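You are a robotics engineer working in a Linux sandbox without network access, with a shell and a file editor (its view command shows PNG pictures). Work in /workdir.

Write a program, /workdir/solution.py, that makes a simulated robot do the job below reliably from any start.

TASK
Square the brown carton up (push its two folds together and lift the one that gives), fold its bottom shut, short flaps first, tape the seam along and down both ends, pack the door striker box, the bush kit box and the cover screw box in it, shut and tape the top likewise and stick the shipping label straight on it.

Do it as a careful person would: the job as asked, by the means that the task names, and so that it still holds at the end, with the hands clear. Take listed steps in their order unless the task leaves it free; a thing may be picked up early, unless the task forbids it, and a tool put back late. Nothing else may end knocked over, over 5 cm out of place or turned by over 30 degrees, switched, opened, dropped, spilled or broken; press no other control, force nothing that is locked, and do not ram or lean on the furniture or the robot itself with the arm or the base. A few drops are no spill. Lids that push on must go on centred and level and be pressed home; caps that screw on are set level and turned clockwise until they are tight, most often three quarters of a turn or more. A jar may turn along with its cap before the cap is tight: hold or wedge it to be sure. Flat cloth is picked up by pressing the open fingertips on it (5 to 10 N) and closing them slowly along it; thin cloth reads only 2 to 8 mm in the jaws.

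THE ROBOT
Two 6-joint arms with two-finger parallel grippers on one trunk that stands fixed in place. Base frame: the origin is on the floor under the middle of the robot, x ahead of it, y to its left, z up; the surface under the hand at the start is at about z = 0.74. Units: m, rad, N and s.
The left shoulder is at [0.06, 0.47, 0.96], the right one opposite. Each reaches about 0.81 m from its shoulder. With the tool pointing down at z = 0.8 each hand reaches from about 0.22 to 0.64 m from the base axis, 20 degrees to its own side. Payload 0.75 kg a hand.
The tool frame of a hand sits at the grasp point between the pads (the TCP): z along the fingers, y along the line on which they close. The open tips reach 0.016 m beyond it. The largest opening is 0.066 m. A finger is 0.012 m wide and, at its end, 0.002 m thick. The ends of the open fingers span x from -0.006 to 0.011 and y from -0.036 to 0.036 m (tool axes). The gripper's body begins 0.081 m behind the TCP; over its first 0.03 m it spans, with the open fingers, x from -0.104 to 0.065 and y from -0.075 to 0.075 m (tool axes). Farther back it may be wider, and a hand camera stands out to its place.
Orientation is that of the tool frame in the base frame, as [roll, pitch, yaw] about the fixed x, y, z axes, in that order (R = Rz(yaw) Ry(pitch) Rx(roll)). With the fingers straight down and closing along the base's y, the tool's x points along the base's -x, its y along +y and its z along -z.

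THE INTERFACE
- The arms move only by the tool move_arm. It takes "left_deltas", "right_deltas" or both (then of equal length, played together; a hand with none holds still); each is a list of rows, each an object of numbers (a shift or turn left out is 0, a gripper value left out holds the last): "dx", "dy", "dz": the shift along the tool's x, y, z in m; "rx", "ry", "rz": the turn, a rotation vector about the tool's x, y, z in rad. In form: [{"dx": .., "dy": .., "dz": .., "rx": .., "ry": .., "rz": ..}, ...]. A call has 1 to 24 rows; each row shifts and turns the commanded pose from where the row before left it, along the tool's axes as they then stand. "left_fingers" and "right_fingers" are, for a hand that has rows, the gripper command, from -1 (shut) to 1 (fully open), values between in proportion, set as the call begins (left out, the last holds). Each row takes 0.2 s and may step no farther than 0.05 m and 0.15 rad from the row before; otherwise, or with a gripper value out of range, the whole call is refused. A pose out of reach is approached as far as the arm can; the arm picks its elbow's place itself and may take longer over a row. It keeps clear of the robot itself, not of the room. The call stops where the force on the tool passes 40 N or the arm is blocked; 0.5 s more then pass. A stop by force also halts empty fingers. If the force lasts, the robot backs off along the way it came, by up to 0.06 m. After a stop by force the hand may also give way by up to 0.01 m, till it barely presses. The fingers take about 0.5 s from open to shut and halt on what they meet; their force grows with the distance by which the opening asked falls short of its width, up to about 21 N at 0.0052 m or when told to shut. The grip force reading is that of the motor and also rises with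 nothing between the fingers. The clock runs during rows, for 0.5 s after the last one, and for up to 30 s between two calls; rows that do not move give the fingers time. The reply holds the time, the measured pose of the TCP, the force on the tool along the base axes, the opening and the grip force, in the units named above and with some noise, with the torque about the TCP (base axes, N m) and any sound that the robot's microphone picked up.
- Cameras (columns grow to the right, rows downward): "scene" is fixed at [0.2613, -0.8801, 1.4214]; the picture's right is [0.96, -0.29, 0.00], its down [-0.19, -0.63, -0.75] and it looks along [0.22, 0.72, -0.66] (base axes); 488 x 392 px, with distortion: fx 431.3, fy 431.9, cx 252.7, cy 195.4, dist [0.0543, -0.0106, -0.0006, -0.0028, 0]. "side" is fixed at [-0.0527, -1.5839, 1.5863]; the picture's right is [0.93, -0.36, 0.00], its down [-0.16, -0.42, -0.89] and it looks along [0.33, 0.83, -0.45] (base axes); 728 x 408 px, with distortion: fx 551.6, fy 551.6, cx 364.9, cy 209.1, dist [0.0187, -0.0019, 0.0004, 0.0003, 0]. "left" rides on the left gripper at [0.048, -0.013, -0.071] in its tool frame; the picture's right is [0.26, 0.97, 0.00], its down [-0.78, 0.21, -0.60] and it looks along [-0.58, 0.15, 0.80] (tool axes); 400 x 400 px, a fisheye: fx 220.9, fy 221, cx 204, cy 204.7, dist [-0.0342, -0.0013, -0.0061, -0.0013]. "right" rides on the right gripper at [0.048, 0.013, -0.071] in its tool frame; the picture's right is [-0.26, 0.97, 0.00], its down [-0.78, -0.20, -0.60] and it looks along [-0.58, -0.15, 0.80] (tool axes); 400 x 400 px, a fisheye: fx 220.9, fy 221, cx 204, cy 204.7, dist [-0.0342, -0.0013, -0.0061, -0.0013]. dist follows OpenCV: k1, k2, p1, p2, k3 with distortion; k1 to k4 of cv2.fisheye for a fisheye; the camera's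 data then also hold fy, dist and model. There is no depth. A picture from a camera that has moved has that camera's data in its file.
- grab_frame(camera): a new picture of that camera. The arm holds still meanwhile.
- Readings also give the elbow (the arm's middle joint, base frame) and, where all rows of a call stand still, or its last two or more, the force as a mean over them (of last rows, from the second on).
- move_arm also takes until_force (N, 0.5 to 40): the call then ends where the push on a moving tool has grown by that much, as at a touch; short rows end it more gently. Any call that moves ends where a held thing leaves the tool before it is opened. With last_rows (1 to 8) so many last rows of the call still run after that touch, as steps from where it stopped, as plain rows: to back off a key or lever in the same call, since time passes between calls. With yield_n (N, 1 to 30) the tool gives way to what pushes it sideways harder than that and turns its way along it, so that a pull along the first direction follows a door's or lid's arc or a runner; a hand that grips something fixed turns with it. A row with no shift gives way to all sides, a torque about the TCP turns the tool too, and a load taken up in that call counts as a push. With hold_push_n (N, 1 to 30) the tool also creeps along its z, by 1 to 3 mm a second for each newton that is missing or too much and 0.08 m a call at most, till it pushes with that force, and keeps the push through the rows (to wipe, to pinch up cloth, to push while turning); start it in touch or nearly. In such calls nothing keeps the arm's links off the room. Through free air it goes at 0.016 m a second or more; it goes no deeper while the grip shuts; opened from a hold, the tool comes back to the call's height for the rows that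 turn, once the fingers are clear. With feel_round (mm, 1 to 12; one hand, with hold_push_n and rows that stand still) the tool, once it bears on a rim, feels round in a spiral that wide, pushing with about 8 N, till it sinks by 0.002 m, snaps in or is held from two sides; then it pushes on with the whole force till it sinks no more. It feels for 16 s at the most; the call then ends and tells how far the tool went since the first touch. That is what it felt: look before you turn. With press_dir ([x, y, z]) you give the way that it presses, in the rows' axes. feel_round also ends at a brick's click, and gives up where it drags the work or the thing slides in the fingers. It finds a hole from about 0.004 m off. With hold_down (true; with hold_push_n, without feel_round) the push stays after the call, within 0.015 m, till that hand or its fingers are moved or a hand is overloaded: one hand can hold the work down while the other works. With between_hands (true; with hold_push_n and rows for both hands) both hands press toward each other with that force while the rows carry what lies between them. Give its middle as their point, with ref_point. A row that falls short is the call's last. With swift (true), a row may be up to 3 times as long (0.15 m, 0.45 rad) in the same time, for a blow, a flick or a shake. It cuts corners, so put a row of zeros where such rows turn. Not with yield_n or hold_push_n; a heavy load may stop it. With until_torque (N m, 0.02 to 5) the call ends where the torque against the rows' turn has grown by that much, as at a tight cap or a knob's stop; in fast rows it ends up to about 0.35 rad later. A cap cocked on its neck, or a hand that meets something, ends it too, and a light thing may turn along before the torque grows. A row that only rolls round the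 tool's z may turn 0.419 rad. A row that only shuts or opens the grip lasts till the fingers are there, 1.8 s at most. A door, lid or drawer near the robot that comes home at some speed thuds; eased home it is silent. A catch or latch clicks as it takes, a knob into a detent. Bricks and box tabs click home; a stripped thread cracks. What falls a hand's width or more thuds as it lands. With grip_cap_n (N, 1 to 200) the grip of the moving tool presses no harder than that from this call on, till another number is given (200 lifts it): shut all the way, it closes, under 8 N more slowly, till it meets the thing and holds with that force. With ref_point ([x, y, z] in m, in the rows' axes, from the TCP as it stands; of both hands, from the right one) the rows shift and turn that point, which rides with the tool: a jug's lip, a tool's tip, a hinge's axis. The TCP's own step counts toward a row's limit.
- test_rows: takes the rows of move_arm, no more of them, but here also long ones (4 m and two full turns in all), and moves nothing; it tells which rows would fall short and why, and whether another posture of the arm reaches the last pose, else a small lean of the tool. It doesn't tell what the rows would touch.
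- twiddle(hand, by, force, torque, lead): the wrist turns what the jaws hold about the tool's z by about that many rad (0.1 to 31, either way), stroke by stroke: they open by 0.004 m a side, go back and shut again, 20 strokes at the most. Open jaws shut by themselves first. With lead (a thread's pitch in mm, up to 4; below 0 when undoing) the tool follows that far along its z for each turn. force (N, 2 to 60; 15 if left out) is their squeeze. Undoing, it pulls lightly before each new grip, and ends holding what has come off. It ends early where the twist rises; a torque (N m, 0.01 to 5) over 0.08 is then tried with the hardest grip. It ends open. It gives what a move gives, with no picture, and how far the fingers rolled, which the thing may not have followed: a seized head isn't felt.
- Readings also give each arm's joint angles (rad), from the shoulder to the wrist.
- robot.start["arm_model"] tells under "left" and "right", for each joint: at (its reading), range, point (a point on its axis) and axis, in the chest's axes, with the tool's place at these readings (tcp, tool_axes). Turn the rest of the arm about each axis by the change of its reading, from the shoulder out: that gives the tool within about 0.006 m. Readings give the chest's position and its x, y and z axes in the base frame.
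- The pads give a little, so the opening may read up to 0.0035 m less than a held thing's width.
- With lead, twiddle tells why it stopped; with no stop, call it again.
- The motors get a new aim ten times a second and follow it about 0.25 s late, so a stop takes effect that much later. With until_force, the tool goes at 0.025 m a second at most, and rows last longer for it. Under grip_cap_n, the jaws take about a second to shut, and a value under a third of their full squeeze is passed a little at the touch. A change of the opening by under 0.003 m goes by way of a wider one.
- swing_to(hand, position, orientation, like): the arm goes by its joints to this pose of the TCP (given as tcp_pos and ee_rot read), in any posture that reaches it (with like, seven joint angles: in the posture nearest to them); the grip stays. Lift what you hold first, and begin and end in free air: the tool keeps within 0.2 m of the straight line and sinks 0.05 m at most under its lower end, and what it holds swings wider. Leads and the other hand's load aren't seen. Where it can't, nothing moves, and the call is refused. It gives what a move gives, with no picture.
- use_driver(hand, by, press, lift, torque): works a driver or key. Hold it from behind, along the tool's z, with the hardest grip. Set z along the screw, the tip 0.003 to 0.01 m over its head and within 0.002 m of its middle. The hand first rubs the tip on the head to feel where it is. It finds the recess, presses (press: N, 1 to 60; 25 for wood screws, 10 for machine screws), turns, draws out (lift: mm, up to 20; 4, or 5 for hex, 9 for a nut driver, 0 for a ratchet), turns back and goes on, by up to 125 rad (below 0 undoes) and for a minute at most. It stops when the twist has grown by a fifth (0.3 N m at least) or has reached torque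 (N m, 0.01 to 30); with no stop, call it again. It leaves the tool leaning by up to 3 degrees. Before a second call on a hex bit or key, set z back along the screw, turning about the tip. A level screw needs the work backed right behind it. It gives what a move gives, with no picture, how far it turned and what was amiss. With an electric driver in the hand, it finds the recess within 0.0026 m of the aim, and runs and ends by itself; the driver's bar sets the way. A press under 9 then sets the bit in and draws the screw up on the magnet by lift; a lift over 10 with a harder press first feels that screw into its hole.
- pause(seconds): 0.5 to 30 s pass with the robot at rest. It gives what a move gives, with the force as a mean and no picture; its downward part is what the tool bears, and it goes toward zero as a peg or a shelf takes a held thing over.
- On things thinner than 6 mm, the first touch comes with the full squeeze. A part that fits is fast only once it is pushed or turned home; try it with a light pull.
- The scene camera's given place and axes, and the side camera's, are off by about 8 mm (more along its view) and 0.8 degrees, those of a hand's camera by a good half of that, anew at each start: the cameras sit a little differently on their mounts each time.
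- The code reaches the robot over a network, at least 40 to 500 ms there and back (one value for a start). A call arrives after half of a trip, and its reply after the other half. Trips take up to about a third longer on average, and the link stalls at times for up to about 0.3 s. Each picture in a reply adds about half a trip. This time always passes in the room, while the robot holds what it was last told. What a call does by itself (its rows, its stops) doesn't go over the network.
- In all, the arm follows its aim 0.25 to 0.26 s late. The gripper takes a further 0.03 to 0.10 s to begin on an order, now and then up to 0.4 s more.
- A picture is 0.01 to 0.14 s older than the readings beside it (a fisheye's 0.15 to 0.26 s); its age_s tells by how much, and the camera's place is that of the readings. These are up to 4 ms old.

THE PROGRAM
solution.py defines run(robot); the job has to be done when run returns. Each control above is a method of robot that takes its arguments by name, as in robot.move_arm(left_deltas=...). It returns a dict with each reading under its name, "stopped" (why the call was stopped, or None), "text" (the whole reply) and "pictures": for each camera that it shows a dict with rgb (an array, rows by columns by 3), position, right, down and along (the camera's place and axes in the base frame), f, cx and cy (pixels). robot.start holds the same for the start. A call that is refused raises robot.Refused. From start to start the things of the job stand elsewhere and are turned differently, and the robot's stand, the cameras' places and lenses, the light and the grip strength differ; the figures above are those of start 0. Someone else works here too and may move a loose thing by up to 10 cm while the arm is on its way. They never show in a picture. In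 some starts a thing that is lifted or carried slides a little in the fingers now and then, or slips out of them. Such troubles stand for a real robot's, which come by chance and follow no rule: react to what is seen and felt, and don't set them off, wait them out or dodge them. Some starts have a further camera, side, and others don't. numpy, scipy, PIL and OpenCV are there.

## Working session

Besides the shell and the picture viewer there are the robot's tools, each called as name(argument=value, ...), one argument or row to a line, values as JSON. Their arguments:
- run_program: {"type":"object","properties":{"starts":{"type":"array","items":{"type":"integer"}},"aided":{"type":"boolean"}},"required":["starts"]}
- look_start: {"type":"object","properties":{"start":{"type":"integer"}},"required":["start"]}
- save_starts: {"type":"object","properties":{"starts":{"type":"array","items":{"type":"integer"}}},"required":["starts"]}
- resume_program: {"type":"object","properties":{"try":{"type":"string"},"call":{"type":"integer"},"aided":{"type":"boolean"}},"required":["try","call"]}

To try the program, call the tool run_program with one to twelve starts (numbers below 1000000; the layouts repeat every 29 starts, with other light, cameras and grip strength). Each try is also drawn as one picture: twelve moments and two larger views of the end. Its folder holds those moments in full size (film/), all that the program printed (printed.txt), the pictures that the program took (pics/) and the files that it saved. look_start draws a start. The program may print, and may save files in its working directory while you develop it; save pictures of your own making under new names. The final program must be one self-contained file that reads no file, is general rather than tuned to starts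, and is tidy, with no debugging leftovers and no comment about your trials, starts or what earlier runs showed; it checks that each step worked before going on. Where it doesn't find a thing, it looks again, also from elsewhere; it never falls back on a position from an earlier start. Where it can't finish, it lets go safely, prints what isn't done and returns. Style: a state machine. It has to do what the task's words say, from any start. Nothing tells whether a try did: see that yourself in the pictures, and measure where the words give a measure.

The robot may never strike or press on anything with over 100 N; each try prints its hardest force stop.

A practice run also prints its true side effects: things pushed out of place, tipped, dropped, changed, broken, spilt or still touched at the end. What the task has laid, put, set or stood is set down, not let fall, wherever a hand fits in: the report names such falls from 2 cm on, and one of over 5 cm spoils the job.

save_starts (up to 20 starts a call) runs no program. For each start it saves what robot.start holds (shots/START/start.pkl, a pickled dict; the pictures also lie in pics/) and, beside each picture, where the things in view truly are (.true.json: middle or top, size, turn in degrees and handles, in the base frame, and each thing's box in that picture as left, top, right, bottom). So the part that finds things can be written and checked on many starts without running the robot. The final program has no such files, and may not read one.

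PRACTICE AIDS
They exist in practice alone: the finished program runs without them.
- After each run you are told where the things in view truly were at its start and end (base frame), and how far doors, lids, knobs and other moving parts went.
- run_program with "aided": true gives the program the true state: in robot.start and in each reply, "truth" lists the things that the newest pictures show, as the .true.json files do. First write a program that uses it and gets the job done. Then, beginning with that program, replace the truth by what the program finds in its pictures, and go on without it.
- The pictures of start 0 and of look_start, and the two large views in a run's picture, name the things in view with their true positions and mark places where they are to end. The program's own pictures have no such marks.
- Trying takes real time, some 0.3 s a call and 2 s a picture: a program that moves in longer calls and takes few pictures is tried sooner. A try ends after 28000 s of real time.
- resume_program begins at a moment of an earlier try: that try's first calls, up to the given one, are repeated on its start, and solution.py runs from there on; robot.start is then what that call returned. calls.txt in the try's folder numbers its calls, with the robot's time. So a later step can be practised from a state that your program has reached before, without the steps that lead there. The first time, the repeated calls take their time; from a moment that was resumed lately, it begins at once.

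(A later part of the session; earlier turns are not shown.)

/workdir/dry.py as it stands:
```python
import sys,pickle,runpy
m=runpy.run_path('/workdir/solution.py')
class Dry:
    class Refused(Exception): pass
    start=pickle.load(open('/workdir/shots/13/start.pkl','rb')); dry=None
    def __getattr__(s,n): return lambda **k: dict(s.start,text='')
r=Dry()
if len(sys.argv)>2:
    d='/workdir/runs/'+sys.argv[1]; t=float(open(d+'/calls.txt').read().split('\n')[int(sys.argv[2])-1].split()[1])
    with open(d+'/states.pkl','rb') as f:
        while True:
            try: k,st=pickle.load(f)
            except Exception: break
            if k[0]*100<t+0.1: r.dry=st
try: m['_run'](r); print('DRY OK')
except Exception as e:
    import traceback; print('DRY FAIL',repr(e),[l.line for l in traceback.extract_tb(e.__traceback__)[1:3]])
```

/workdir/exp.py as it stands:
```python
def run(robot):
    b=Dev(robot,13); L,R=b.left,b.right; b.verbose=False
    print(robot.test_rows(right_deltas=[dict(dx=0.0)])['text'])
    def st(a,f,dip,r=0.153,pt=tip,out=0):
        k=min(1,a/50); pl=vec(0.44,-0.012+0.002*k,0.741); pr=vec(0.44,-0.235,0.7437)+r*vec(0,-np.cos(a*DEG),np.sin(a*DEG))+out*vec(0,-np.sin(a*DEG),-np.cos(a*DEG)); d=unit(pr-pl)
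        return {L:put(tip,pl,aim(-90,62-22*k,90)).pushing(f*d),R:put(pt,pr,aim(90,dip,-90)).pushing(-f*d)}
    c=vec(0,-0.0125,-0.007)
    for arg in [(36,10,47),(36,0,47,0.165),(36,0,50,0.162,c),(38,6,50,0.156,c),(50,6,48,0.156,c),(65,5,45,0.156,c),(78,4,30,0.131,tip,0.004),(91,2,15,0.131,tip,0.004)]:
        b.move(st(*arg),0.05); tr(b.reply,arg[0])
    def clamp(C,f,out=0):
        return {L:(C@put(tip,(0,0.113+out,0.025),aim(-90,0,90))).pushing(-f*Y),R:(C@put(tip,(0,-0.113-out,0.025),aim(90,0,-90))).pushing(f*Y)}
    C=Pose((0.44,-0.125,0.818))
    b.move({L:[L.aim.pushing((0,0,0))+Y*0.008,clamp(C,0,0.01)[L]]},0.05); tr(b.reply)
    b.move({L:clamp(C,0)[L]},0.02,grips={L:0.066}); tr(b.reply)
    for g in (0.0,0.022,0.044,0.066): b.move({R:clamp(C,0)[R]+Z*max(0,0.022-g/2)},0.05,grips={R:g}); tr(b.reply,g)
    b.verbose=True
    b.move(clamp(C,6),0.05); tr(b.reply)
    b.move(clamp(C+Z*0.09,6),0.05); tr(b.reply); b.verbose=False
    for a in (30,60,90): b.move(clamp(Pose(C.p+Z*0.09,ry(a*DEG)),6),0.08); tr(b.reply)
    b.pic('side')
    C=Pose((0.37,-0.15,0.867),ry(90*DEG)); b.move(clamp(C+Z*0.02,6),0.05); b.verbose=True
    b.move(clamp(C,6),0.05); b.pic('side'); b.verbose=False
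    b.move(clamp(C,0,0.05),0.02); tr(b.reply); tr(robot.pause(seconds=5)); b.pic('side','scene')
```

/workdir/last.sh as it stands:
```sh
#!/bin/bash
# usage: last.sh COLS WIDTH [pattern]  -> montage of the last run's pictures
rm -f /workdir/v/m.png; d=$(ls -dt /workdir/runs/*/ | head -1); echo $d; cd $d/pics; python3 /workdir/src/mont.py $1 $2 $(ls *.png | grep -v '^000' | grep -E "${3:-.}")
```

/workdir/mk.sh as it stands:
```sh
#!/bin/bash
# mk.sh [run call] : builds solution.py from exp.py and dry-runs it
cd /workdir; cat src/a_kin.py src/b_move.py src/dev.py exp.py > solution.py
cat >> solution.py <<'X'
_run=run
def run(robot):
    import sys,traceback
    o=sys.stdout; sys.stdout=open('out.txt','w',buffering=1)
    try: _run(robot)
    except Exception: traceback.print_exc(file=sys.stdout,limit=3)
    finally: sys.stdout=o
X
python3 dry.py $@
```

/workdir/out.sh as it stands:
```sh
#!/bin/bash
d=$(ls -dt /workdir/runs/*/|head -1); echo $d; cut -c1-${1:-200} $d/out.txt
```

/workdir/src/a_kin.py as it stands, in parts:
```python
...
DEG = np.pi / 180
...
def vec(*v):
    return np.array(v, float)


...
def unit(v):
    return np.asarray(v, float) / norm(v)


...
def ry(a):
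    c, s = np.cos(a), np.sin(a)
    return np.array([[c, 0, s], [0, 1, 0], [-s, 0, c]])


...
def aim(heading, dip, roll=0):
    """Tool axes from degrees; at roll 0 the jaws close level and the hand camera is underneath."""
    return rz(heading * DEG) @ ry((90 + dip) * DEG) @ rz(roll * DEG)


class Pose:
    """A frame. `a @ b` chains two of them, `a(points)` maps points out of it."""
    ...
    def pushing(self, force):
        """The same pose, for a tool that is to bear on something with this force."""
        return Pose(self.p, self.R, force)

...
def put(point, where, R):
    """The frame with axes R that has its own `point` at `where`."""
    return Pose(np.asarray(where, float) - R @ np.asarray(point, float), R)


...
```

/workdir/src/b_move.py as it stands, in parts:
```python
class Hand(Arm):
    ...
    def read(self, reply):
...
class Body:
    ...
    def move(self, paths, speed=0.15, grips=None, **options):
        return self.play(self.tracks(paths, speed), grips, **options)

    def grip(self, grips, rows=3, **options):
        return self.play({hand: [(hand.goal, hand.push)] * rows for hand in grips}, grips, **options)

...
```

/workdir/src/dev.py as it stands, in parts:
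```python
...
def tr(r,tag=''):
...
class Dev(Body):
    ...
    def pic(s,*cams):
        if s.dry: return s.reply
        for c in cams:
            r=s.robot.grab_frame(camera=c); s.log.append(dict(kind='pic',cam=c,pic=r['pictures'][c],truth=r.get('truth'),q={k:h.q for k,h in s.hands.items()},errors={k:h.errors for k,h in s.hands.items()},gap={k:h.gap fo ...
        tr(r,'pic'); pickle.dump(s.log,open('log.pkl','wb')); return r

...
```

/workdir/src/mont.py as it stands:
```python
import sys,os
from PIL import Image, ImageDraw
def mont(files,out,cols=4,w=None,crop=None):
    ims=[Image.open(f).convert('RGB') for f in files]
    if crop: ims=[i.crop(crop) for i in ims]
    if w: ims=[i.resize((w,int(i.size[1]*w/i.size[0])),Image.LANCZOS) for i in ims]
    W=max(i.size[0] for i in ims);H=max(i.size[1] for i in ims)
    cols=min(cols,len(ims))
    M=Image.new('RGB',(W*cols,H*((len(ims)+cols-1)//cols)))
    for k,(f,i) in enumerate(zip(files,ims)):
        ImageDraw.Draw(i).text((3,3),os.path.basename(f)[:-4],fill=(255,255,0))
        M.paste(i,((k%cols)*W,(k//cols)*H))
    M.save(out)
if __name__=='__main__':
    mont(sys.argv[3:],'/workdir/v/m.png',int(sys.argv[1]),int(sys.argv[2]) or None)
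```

```bash
cd /workdir; ./out.sh | sed 's/gun.*//'; ./last.sh 3 400 'scene'
```

```text
/workdir/runs/024_start13/
resumed from /workdir/runs/022_start13/states.pkl
every row is in reach
   T 36 carton [0.437, -0.127, 0.742] y-89 t0 lw=37.8 rw=37.8
   T 36 carton [0.439, -0.123, 0.742] y-90 t0 lw=7 rw=7
   T 36 carton [0.439, -0.123, 0.742] y-90 t0 lw=7 rw=7
   T 38 carton [0.438, -0.127, 0.742] y-89 t0 lw=7.2 rw=7.2
   T 50 carton [0.437, -0.129, 0.742] y-89 t0 lw=7.5 rw=7.5
   T 65 carton [0.437, -0.129, 0.742] y-89 t0 lw=7.5 rw=7.5
   T 78 carton [0.437, -0.129, 0.742] y-89 t0 lw=7.5 rw=7.5
   T 91 carton [0.437, -0.129, 0.742] y-89 t0 lw=7.5 rw=7.5
   T  carton [0.437, -0.129, 0.742] y-89 t0 lw=7.5 rw=7.5
   T  carton [0.437, -0.129, 0.742] y-89 t0 lw=7.5 rw=7.5
   T 0.0 carton [0.437, -0.129, 0.742] y-89 t0 lw=7.5 rw=7.5
   T 0.022 carton [0.437, -0.129, 0.742] y-89 t0 lw=7.5 rw=7.5
   T 0.044 carton [0.437, -0.129, 0.742] y-89 t0 lw=7.5 rw=7.5
   T 0.066 carton [0.437, -0.129, 0.742] y-89 t0 lw=7.5 rw=7.5
l 37.3 r13 [0.44  0.004 0.843] e [-10.  -9.   2.] [-0. -0. -1.] F [-4.  2.  2.] g65.9 
r 37.3 r13 [ 0.44  -0.254  0.843] e [-3.  5.  0.] [ 0. -0.  1.] F [-3. -1.  4.] g65.9 
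   T  carton [0.437, -0.129, 0.742] y-89 t0 lw=7.3 rw=7.3
l 39.7 r14 [0.44  0.004 0.933] e [-10.  -8.  -2.] [ 0.  0. -1.] F [ 4. -2. -4.] g65.9 
r 39.7 r14 [ 0.44  -0.254  0.933] e [-4.  6. -0.] [ 0. -0.  1.] F [ 4.  0. -4.] g65.9 
   T  carton [0.437, -0.129, 0.742] y-89 t0 lw=7.3 rw=7.3
   T  carton [0.437, -0.129, 0.742] y-89 t0 lw=7.3 rw=7.3
   T  carton [0.437, -0.129, 0.742] y-89 t0 lw=7.3 rw=7.3
   T  carton [0.437, -0.129, 0.742] y-89 t0 lw=7.3 rw=7.3
   T pic carton [0.437, -0.129, 0.742] y-89 t0 lw=7.3 rw=7.3
l 48.1 r20 [ 0.395 -0.021  0.867] e [-9. -6.  2.] [-0. -0. -1.] F [-2.  3.  3.] g65.9 
r 48.1 r20 [ 0.395 -0.279  0.867] e [-6.  8.  1.] [0. 0. 2.] F [-3.  0.  3.] g65.9 
   T pic carton [0.437, -0.129, 0.742] y-89 t0 lw=7.3 rw=7.3
   T  carton [0.437, -0.129, 0.742] y-89 t0 lw=7.3 rw=7.3
   T  carton [0.437, -0.129, 0.742] y-89 t0 lw=7.3 rw=7.3
   T pic carton [0.437, -0.129, 0.742] y-89 t0 lw=7.3 rw=7.3
/workdir/runs/024_start13/
```

```bash
cd /workdir; python3 - <<'E'
s=open('exp.py').read()
s=s.replace("""    print(robot.test_rows(right_deltas=[dict(dx=0.0)])['text'])
""","""    b.move({L:put(tip,[0.44,-0.005,0.741],aim(-90,62,90)),R:put(tip,[0.44,-0.395,0.742],aim(90,68,-90))},0.08,grips={L:0,R:0})
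""").replace("c=vec(0,-0.0125,-0.007)","c=vec(0,-0.005,0.009)")
i=s.index("    for arg in"); j=s.index("\n",i)
s=s[:i]+"    for arg in [(a,f,68-a*0.3,0.152+a*0.00004,c) for a,f in [(2,0),(2,20),(6,20),(15,18),(30,12),(45,8),(60,5),(72,4)]]+[(84,3,38,0.145,tip,0.004),(95,0,25,0.143,tip,0.004),(91,0,15,0.131,tip,0.005)]:"+s[j:]
open('exp.py','w').write(s)
E
./mk.sh 022_start13 2|tail -1
```

```text
DRY OK
```

resume_program(
  try="022_start13",
  call=2,
  aided=true,
)

```text
start 13: the program ran to its end; ended at 55 s after 31 calls; force stops 0; side effects: none; picture: runs/025_start13/film.png
truly, at the start (base frame, m): brown carton middle [0.44, -0.125, 0.742], turned -90.0 degrees; door striker box middle [0.323, 0.072, 0.761], turned -169.0 degrees; brown carton inside top [0.395, -0.125, 0.818], turned -90.0 degrees; bush kit box middle [0.507, 0.082, 0.758], turned -10.0 degrees; cover screw box middle [0.472, 0.201, 0.755], turned -42.0 degrees; shipping label middle [0.588, 0.13, 0.815], turned -90.0 degrees; brown carton left bottom flap middle [0.355, -0.09, 0.748], turned to 0.0 degrees (shut 90.0, open 0.0); brown carton front bottom flap middle [0.351, -0.125, 0.742], turned to 0.0 degrees (shut 90.0, open 0.0); brown carton left wall middle [0.44, -0.09, 0.748], turned to 2.0 degrees (shut 90.0, open 0.0); brown carton back bottom flap middle [0.351, -0.275, 0.751], turned to 0.0 degrees (shut 90.0, open 0.0); brown carton back wall middle [0.44, -0.275, 0.751], turned to 178.0 degrees (shut 90.0, open 0.0); brown carton right bottom flap middle [0.355, -0.31, 0.744], turned to -0.0 degrees (shut 90.0, open 0.0); brown carton left top flap middle [0.525, -0.09, 0.748], turned to 0.0 degrees (shut 90.0, open 0.0); brown carton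 right wall middle [0.44, -0.31, 0.744], turned to 2.0 degrees (shut 90.0, open 0.0); brown carton front top flap middle [0.529, -0.125, 0.742], turned to 0.0 degrees (shut 90.0, open 0.0); brown carton back top flap middle [0.529, -0.275, 0.751], turned to 0.0 degrees (shut 90.0, open 0.0)
truly, at the end (base frame, m): brown carton middle [0.464, -0.149, 0.866], turned -62.0 degrees; door striker box middle [0.323, 0.072, 0.761], turned -169.0 degrees; bush kit box middle [0.518, 0.092, 0.758], turned -21.0 degrees; cover screw box middle [0.472, 0.201, 0.755], turned -42.0 degrees; shipping label middle [0.588, 0.13, 0.815], turned -90.0 degrees; brown carton left wall middle [0.471, -0.1, 0.866], turned to 19.5 degrees (shut 90.0, open 0.0); brown carton left bottom flap middle [0.471, -0.1, 0.951], turned to -0.6 degrees (shut 90.0, open 0.0); brown carton right wall middle [0.571, -0.297, 0.866], turned to 19.5 degrees (shut 90.0, open 0.0); brown carton left top flap middle [0.471, -0.1, 0.782], turned to -0.0 degrees (shut 90.0, open 0.0); brown carton right bottom flap middle [0.571, -0.297, 0.951], turned to 0.2 degrees (shut 90.0, open 0.0); brown carton back wall middle [0.578, -0.248, 0.866], turned to 160.5 degrees (shut 90.0, open 0.0); brown carton right top flap middle [0.571, -0.297, 0.782], turned to -0.2 degrees (shut 90.0, open 0.0); brown carton front bottom flap middle [0.465, -0.148, 0.955], turned to 1.4 degrees (shut 90.0, open 0.0); brown carton front top flap middle [0.465, -0.148, 0.778], turned to 1.2 degrees (shut 90.0, open 0.0); brown carton back bottom flap middle [0.578, -0.248, 0.955], turned to 0.1 degrees (shut 90.0, open 0.0); brown carton back top flap middle [0.577, -0.249, 0.778], turned to 1.4 degrees (shut 90.0, open 0.0)
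truly, parts that move: brown carton left bottom flap turns from 90 (shut) to 0 (open) degrees: 0 at the start, -0.6 to 0 on the way, -0.6 at the end; brown carton front bottom flap turns from 90 (shut) to 0 (open) degrees: 0 at the start, 0 to 1.4 on the way, 1.4 at the end; brown carton left wall turns from 90 (shut) to 0 (open) degrees: 2 at the start, 2 to 52.2 on the way, 19.5 at the end; brown carton back bottom flap turns from 90 (shut) to 0 (open) degrees: 0 at the start, 0 to 0.1 on the way, 0.1 at the end; brown carton back wall turns from 90 (shut) to 0 (open) degrees: 178 at the start, 127.8 to 178 on the way, 160.5 at the end; brown carton right bottom flap turns from 90 (shut) to 0 (open) degrees: -0 at the start, -0.1 to 0.2 on the way, 0.2 at the end; brown carton left top flap turns from 90 (shut) to 0 (open) degrees: 0 at the start, 0 to 0 on the way, -0 at the end; brown carton right wall turns from 90 (shut) to 0 (open) degrees: 2 at the start, 2 to 52.2 on the way, 19.5 at the end
```

```bash
cd /workdir; ./out.sh | sed 's/gun.*//'; ./last.sh 3 400 'scene'
```

```text
/workdir/runs/025_start13/
resumed from /workdir/runs/022_start13/states.pkl
   T 2 carton [0.44, -0.125, 0.742] y-90 t0 lw=2 rw=2 
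   T 2 carton [0.439, -0.131, 0.742] y-89 t0 lw=2 rw=2 
   T 6 carton [0.438, -0.128, 0.744] y-89 t1 lw=2.1 rw=2.1 
   T 15 carton [0.438, -0.126, 0.751] y-90 t5 lw=2.1 rw=2.1 
   T 30 carton [0.442, -0.12, 0.762] y-90 t11 lw=2.1 rw=2.1
   T 45 carton [0.446, -0.112, 0.772] y-90 t16 lw=2.1 rw=2.1
   T 60 carton [0.452, -0.105, 0.78] y-89 t21 lw=2.1 rw=2.1
l 20.5 r11 [0.44  0.002 0.751] e [10. 14. -1.] [0. 0. 1.] F [-1.  1.  1.] g0.0 ['stopped in row 4 (right hand): the arm was blocked; the commanded pose is now the measured one']
r 20.5 r11 [ 0.44  -0.293  0.894] e [ 22. -54.   6.] [-2. -2. -6.] F [ 0. -1.  1.] g0.0 ['stopped in row 4 (right hand): the arm was blocked; the commanded pose is now the measured one']
   T 72 carton [0.456, -0.1, 0.785] y-88 t23 lw=2.1 rw=2.1
   T 84 carton [0.449, -0.1, 0.811] y-90 t37 lw=2.3 rw=2.3
   T 95 carton [0.459, -0.092, 0.807] y-91 t35 lw=2 rw=2
   T 91 carton [0.457, -0.099, 0.801] y-91 t31 lw=2 rw=2
   T  carton [0.47, -0.084, 0.873] y-93 t14 lw=2 rw=2.1
   T  carton [0.468, -0.105, 0.87] y-92 t12 lw=52.2 rw=52.2
   T 0.0 carton [0.465, -0.108, 0.87] y-92 t12 lw=48.7 rw=48.7
   T 0.022 carton [0.446, -0.129, 0.887] y-92 t60 lw=24.7 rw=24.7
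   T 0.044 carton [0.454, -0.147, 0.867] y-69 t90 lw=23.6 rw=23.6
   T 0.066 carton [0.454, -0.147, 0.866] y-69 t90 lw=23.6 rw=23.6
l 34.6 r24 [0.44  0.004 0.843] e [ -7. -12.  13.] [-1. -1. -1.] F [-1.  1.  1.] g65.5 
r 34.6 r24 [ 0.44  -0.254  0.843] e [-0.  7.  6.] [ 0. -1.  1.] F [-1. -1.  1.] g65.9 
   T  carton [0.454, -0.147, 0.866] y-69 t90 lw=23.6 rw=23.6
l 37.1 r25 [0.44  0.004 0.933] e [-10. -11.  13.] [-1. -1. -1.] F [ 4. -3. -2.] g65.5 
r 37.1 r25 [ 0.44  -0.254  0.933] e [-3.  7.  6.] [ 0. -1.  1.] F [ 4. -1. -4.] g65.9 
   T  carton [0.454, -0.147, 0.866] y-69 t90 lw=23.6 rw=23.6
   T  carton [0.454, -0.147, 0.866] y-69 t90 lw=23.6 rw=23.6
   T  carton [0.46, -0.144, 0.868] y-69 t92 lw=21.9 rw=21.9
   T  carton [0.467, -0.14, 0.866] y-68 t90 ftf=-1.3 lw=18.9 rw=18.9
   T pic carton [0.467, -0.14, 0.866] y-68 t90 ftf=-1.3 lw=18.9 rw=18.9
l 45.7 r33 [ 0.395 -0.021  0.867] e [ -8. -10.  15.] [-1. -1. -1.] F [-3.  3.  2.] g65.5 
r 45.7 r33 [ 0.395 -0.279  0.867] e [-3. 10.  6.] [ 0. -1.  1.] F [-2.  1.  3.] g65.9 
   T pic carton [0.464, -0.149, 0.866] y-62 t90 fbf=1.4 ftf=1.2 lw=19.5 rw=19.5
   T  carton [0.464, -0.149, 0.866] y-62 t90 fbf=1.4 ftf=1.2 lw=19.5 rw=19.5
   T  carton [0.464, -0.149, 0.866] y-62 t90 fbf=1.4 ftf=1.2 lw=19.5 rw=19.5
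   T pic carton [0.464, -0.149, 0.866] y-62 t90 fbf=1.4 ftf=1.2 lw=19.5 rw=19.5
/workdir/runs/025_start13/
```

```bash
cd /workdir
cat > exp.py <<'E'
def run(robot):
    b=Dev(robot,13); L,R=b.left,b.right; b.verbose=False
    b.move({L:put(tip,[0.44,-0.005,0.742],aim(-90,62,90)),R:put(tip,[0.44,-0.395,0.748],aim(90,62,-90))},0.08,grips={L:0,R:0})
    def st(a,f,dip,g=0,r=0.152):
        k=min(1,a/50); pl=vec(0.44,-0.012+0.002*k,0.742); pr=vec(0.44,-0.235,0.7437)+r*vec(0,-np.cos(a*DEG),np.sin(a*DEG)); d=unit(pr-pl)
        return {L:put(tip,pl,aim(-90,62-22*k,90)).pushing(f*d),R:put(tip-Y*g/2,pr,aim(90,dip,-90)).pushing(-f*d)}
    G=0.066
    for arg in [(1.8,0,62),(1.8,25,62),(8,25,62),(16,20,62),(28,12,62),None,(28,13,62,G),(45,8,50,G),(60,6,38,G),(75,5,25,G),(90,3,10,G)]:
        if arg is None: b.grip({R:G}); tr(b.reply,'open'); continue
        b.move(st(*arg),0.05); tr(b.reply,arg[0])
    def clamp(C,f,out=0):
        return {L:(C@put(tip,(0,0.113+out,0.025),aim(-90,0,90))).pushing(-f*Y),R:(C@put(tip,(0,-0.113-out,0.025),aim(90,0,-90))).pushing(f*Y)}
    C=Pose((0.44,-0.125,0.818))
    b.move({R:put(tip+Y*G/2,(0.44,-0.236,0.83),aim(90,-8,-90))},0.05); tr(b.reply,'lever'); print(R.force)
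    b.move({L:[L.aim.pushing((0,0,0))+Y*0.008,clamp(C,0,0.015)[L]]},0.05); tr(b.reply)
    b.move({R:R.aim+Z*-0.012},0.05); tr(b.reply,'down'); print(R.force)
    b.move(clamp(C,0),0.03,grips={L:0.066}); tr(b.reply)
    b.verbose=True
    b.move(clamp(C,6),0.05); tr(b.reply)
    b.move(clamp(C+Z*0.09,6),0.05); tr(b.reply); b.verbose=False
    for a in (30,60,90): b.move(clamp(Pose(C.p+Z*0.09,ry(a*DEG)),6),0.08); tr(b.reply)
    b.pic('side')
    C=Pose((0.37,-0.15,0.867),ry(90*DEG)); b.move(clamp(C+Z*0.02,6),0.05); b.verbose=True
    b.move(clamp(C,6),0.05); b.pic('side'); b.verbose=False
    b.move(clamp(C,0,0.05),0.02); tr(b.reply); tr(robot.pause(seconds=5)); b.pic('side','scene')
E
./mk.sh 022_start13 2|tail -1
```

```text
DRY OK
```

resume_program(
  try="022_start13",
  call=2,
  aided=true,
)

```text
start 13: the program ran to its end; ended at 53 s after 29 calls; force stops 0; side effects: none; picture: runs/026_start13/film.png
truly, at the start (base frame, m): brown carton middle [0.44, -0.125, 0.742], turned -90.0 degrees; door striker box middle [0.323, 0.072, 0.761], turned -169.0 degrees; brown carton inside top [0.395, -0.125, 0.818], turned -90.0 degrees; bush kit box middle [0.507, 0.082, 0.758], turned -10.0 degrees; cover screw box middle [0.472, 0.201, 0.755], turned -42.0 degrees; shipping label middle [0.588, 0.13, 0.815], turned -90.0 degrees; brown carton left bottom flap middle [0.355, -0.09, 0.748], turned to 0.0 degrees (shut 90.0, open 0.0); brown carton front bottom flap middle [0.351, -0.125, 0.742], turned to 0.0 degrees (shut 90.0, open 0.0); brown carton left wall middle [0.44, -0.09, 0.748], turned to 2.0 degrees (shut 90.0, open 0.0); brown carton back bottom flap middle [0.351, -0.275, 0.751], turned to 0.0 degrees (shut 90.0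, open 0.0); brown carton back wall middle [0.44, -0.275, 0.751], turned to 178.0 degrees (shut 90.0, open 0.0); brown carton right bottom flap middle [0.355, -0.31, 0.744], turned to -0.0 degrees (shut 90.0, open 0.0); brown carton left top flap middle [0.525, -0.09, 0.748], turned to 0.0 degrees (shut 90.0, open 0.0); brown carton right wall middle [0.44, -0.31, 0.744], turned to 2.0 degrees (shut 90.0, open 0.0); brown carton front top flap middle [0.529, -0.125, 0.742], turned to 0.0 degrees (shut 90.0, open 0.0); brown carton back top flap middle [0.529, -0.275, 0.751], turned to 0.0 degrees (shut 90.0, open 0.0)
truly, at the end (base frame, m): brown carton middle [0.44, -0.113, 0.742], turned -90.0 degrees; door striker box middle [0.323, 0.072, 0.761], turned -169.0 degrees; brown carton inside top [0.395, -0.113, 0.818], turned -90.0 degrees; bush kit box middle [0.507, 0.082, 0.758], turned -10.0 degrees; cover screw box middle [0.472, 0.201, 0.755], turned -42.0 degrees; shipping label middle [0.588, 0.13, 0.815], turned -90.0 degrees; brown carton right bottom flap middle [0.354, -0.298, 0.744], turned to -0.0 degrees (shut 90.0, open 0.0); brown carton back bottom flap middle [0.351, -0.263, 0.751], turned to 0.0 degrees (shut 90.0, open 0.0); brown carton back wall middle [0.439, -0.263, 0.751], turned to 178.0 degrees (shut 90.0, open 0.0); brown carton left bottom flap middle [0.355, -0.078, 0.748], turned to 0.0 degrees (shut 90.0, open 0.0); brown carton left wall middle [0.44, -0.078, 0.748], turned to 2.0 degrees (shut 90.0, open 0.0); brown carton right top flap middle [0.524, -0.298, 0.744], turned to -0.0 degrees (shut 90.0, open 0.0); brown carton back top flap middle [0.528, -0.263, 0.751], turned to 0.0 degrees (shut 90.0, open 0.0); brown carton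 front bottom flap middle [0.351, -0.113, 0.742], turned to 0.0 degrees (shut 90.0, open 0.0); brown carton left top flap middle [0.525, -0.078, 0.748], turned to 0.0 degrees (shut 90.0, open 0.0); brown carton front top flap middle [0.529, -0.113, 0.742], turned to 0.0 degrees (shut 90.0, open 0.0)
truly, parts that move: brown carton left bottom flap turns from 90 (shut) to 0 (open) degrees: 0 at the start, 0 to 0 on the way, 0 at the end; brown carton front bottom flap turns from 90 (shut) to 0 (open) degrees: 0 at the start, 0 to 0 on the way, 0 at the end; brown carton left wall turns from 90 (shut) to 0 (open) degrees: 2 at the start, 2 to 2 on the way, 2 at the end; brown carton back bottom flap turns from 90 (shut) to 0 (open) degrees: 0 at the start, 0 to 0 on the way, 0 at the end; brown carton back wall turns from 90 (shut) to 0 (open) degrees: 178 at the start, 178 to 178 on the way, 178 at the end; brown carton right bottom flap turns from 90 (shut) to 0 (open) degrees: -0 at the start, -0 to -0 on the way, -0 at the end; brown carton left top flap turns from 90 (shut) to 0 (open) degrees: 0 at the start, 0 to 0 on the way, 0 at the end; brown carton right wall turns from 90 (shut) to 0 (open) degrees: 2 at the start, 2 to 2 on the way, 2 at the end
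```

```bash
cd /workdir; ./out.sh | sed 's/gun.*//'; ./last.sh 2 500 'scene|side'
```

```text
/workdir/runs/026_start13/
resumed from /workdir/runs/022_start13/states.pkl
   T 1.8 carton [0.44, -0.125, 0.742] y-90 t0 lw=2 rw=2 
   T 1.8 carton [0.44, -0.125, 0.742] y-90 t0 lw=2 rw=2 
   T 8 carton [0.44, -0.113, 0.742] y-90 t0 lw=2 rw=2
   T 16 carton [0.44, -0.113, 0.742] y-90 t0 lw=2 rw=2
   T 28 carton [0.44, -0.113, 0.742] y-90 t0 lw=2 rw=2
   T open carton [0.44, -0.113, 0.742] y-90 t0 lw=2 rw=2
   T 28 carton [0.44, -0.113, 0.742] y-90 t0 lw=2 rw=2 
   T 45 carton [0.44, -0.113, 0.742] y-90 t0 lw=2 rw=2
   T 60 carton [0.44, -0.113, 0.742] y-90 t0 lw=2 rw=2
   T 75 carton [0.44, -0.113, 0.742] y-90 t0 lw=2 rw=2
   T 90 carton [0.44, -0.113, 0.742] y-90 t0 lw=2 rw=2
   T lever carton [0.44, -0.113, 0.742] y-90 t0 lw=2 rw=2
[-3.4  0.5  3.9]
   T  carton [0.44, -0.113, 0.742] y-90 t0 lw=2 rw=2
   T down carton [0.44, -0.113, 0.742] y-90 t0 lw=2 rw=2
[-2.9 -0.6  1.8]
   T  carton [0.44, -0.113, 0.742] y-90 t0 lw=2 rw=2
l 33.0 r21 [0.44  0.004 0.843] e [-10.  -8.   0.] [-0. -0. -1.] F [-3.  2.  3.] g65.9 
r 33.0 r21 [ 0.44  -0.254  0.843] e [-6.  9.  0.] [0. 0. 1.] F [ 2. -0. -3.] g65.9 
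   T  carton [0.44, -0.113, 0.742] y-90 t0 lw=2 rw=2
l 35.4 r23 [0.44  0.004 0.933] e [-10.  -7.  -2.] [-0.  0. -1.] F [ 4. -2. -3.] g65.9 
r 35.4 r23 [ 0.44  -0.254  0.933] e [-6.  9. -1.] [-0.  0.  2.] F [ 4. -0. -3.] g65.9 
   T  carton [0.44, -0.113, 0.742] y-90 t0 lw=2 rw=2
   T  carton [0.44, -0.113, 0.742] y-90 t0 lw=2 rw=2
   T  carton [0.44, -0.113, 0.742] y-90 t0 lw=2 rw=2
   T  carton [0.44, -0.113, 0.742] y-90 t0 lw=2 rw=2
   T pic carton [0.44, -0.113, 0.742] y-90 t0 lw=2 rw=2
l 43.7 r30 [ 0.395 -0.021  0.867] e [-10.  -6.   1.] [-0. -0. -1.] F [-3.  3.  3.] g65.9 
r 43.7 r30 [ 0.395 -0.279  0.867] e [-6.  8.  0.] [0. 0. 2.] F [-3.  1.  2.] g65.9 
   T pic carton [0.44, -0.113, 0.742] y-90 t0 lw=2 rw=2
   T  carton [0.44, -0.113, 0.742] y-90 t0 lw=2 rw=2
   T  carton [0.44, -0.113, 0.742] y-90 t0 lw=2 rw=2
   T pic carton [0.44, -0.113, 0.742] y-90 t0 lw=2
/workdir/runs/026_start13/
```

```bash
cd /workdir; ls; cat mk.sh; wc -l src/*.py
```

```text
cal.pkl
dry.py
exp.py
exp_tape.py
last.sh
mk.sh
out.sh
pics
runs
shots
solution.py
src
start0
truth.pkl
v
#!/bin/bash
# mk.sh [run call] : builds solution.py from exp.py and dry-runs it
cd /workdir; cat src/a_kin.py src/b_move.py src/dev.py exp.py > solution.py
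cat >> solution.py <<'X'
_run=run
def run(robot):
    import sys,traceback
    o=sys.stdout; sys.stdout=open('out.txt','w',buffering=1)
    try: _run(robot)
    except Exception: traceback.print_exc(file=sys.stdout,limit=3)
    finally: sys.stdout=o
X
python3 dry.py $@
  191 src/a_kin.py
  135 src/b_move.py
   34 src/base0.py
   49 src/bot0.py
   61 src/c_cam.py
   35 src/cam0.py
   12 src/crop.py
   71 src/dev.py
   32 src/fitcal.py
   52 src/kin.py
   22 src/lab.py
   87 src/lib0.py
   15 src/mont.py
   24 src/plotlay.py
   63 src/pnp.py
  883 total
```

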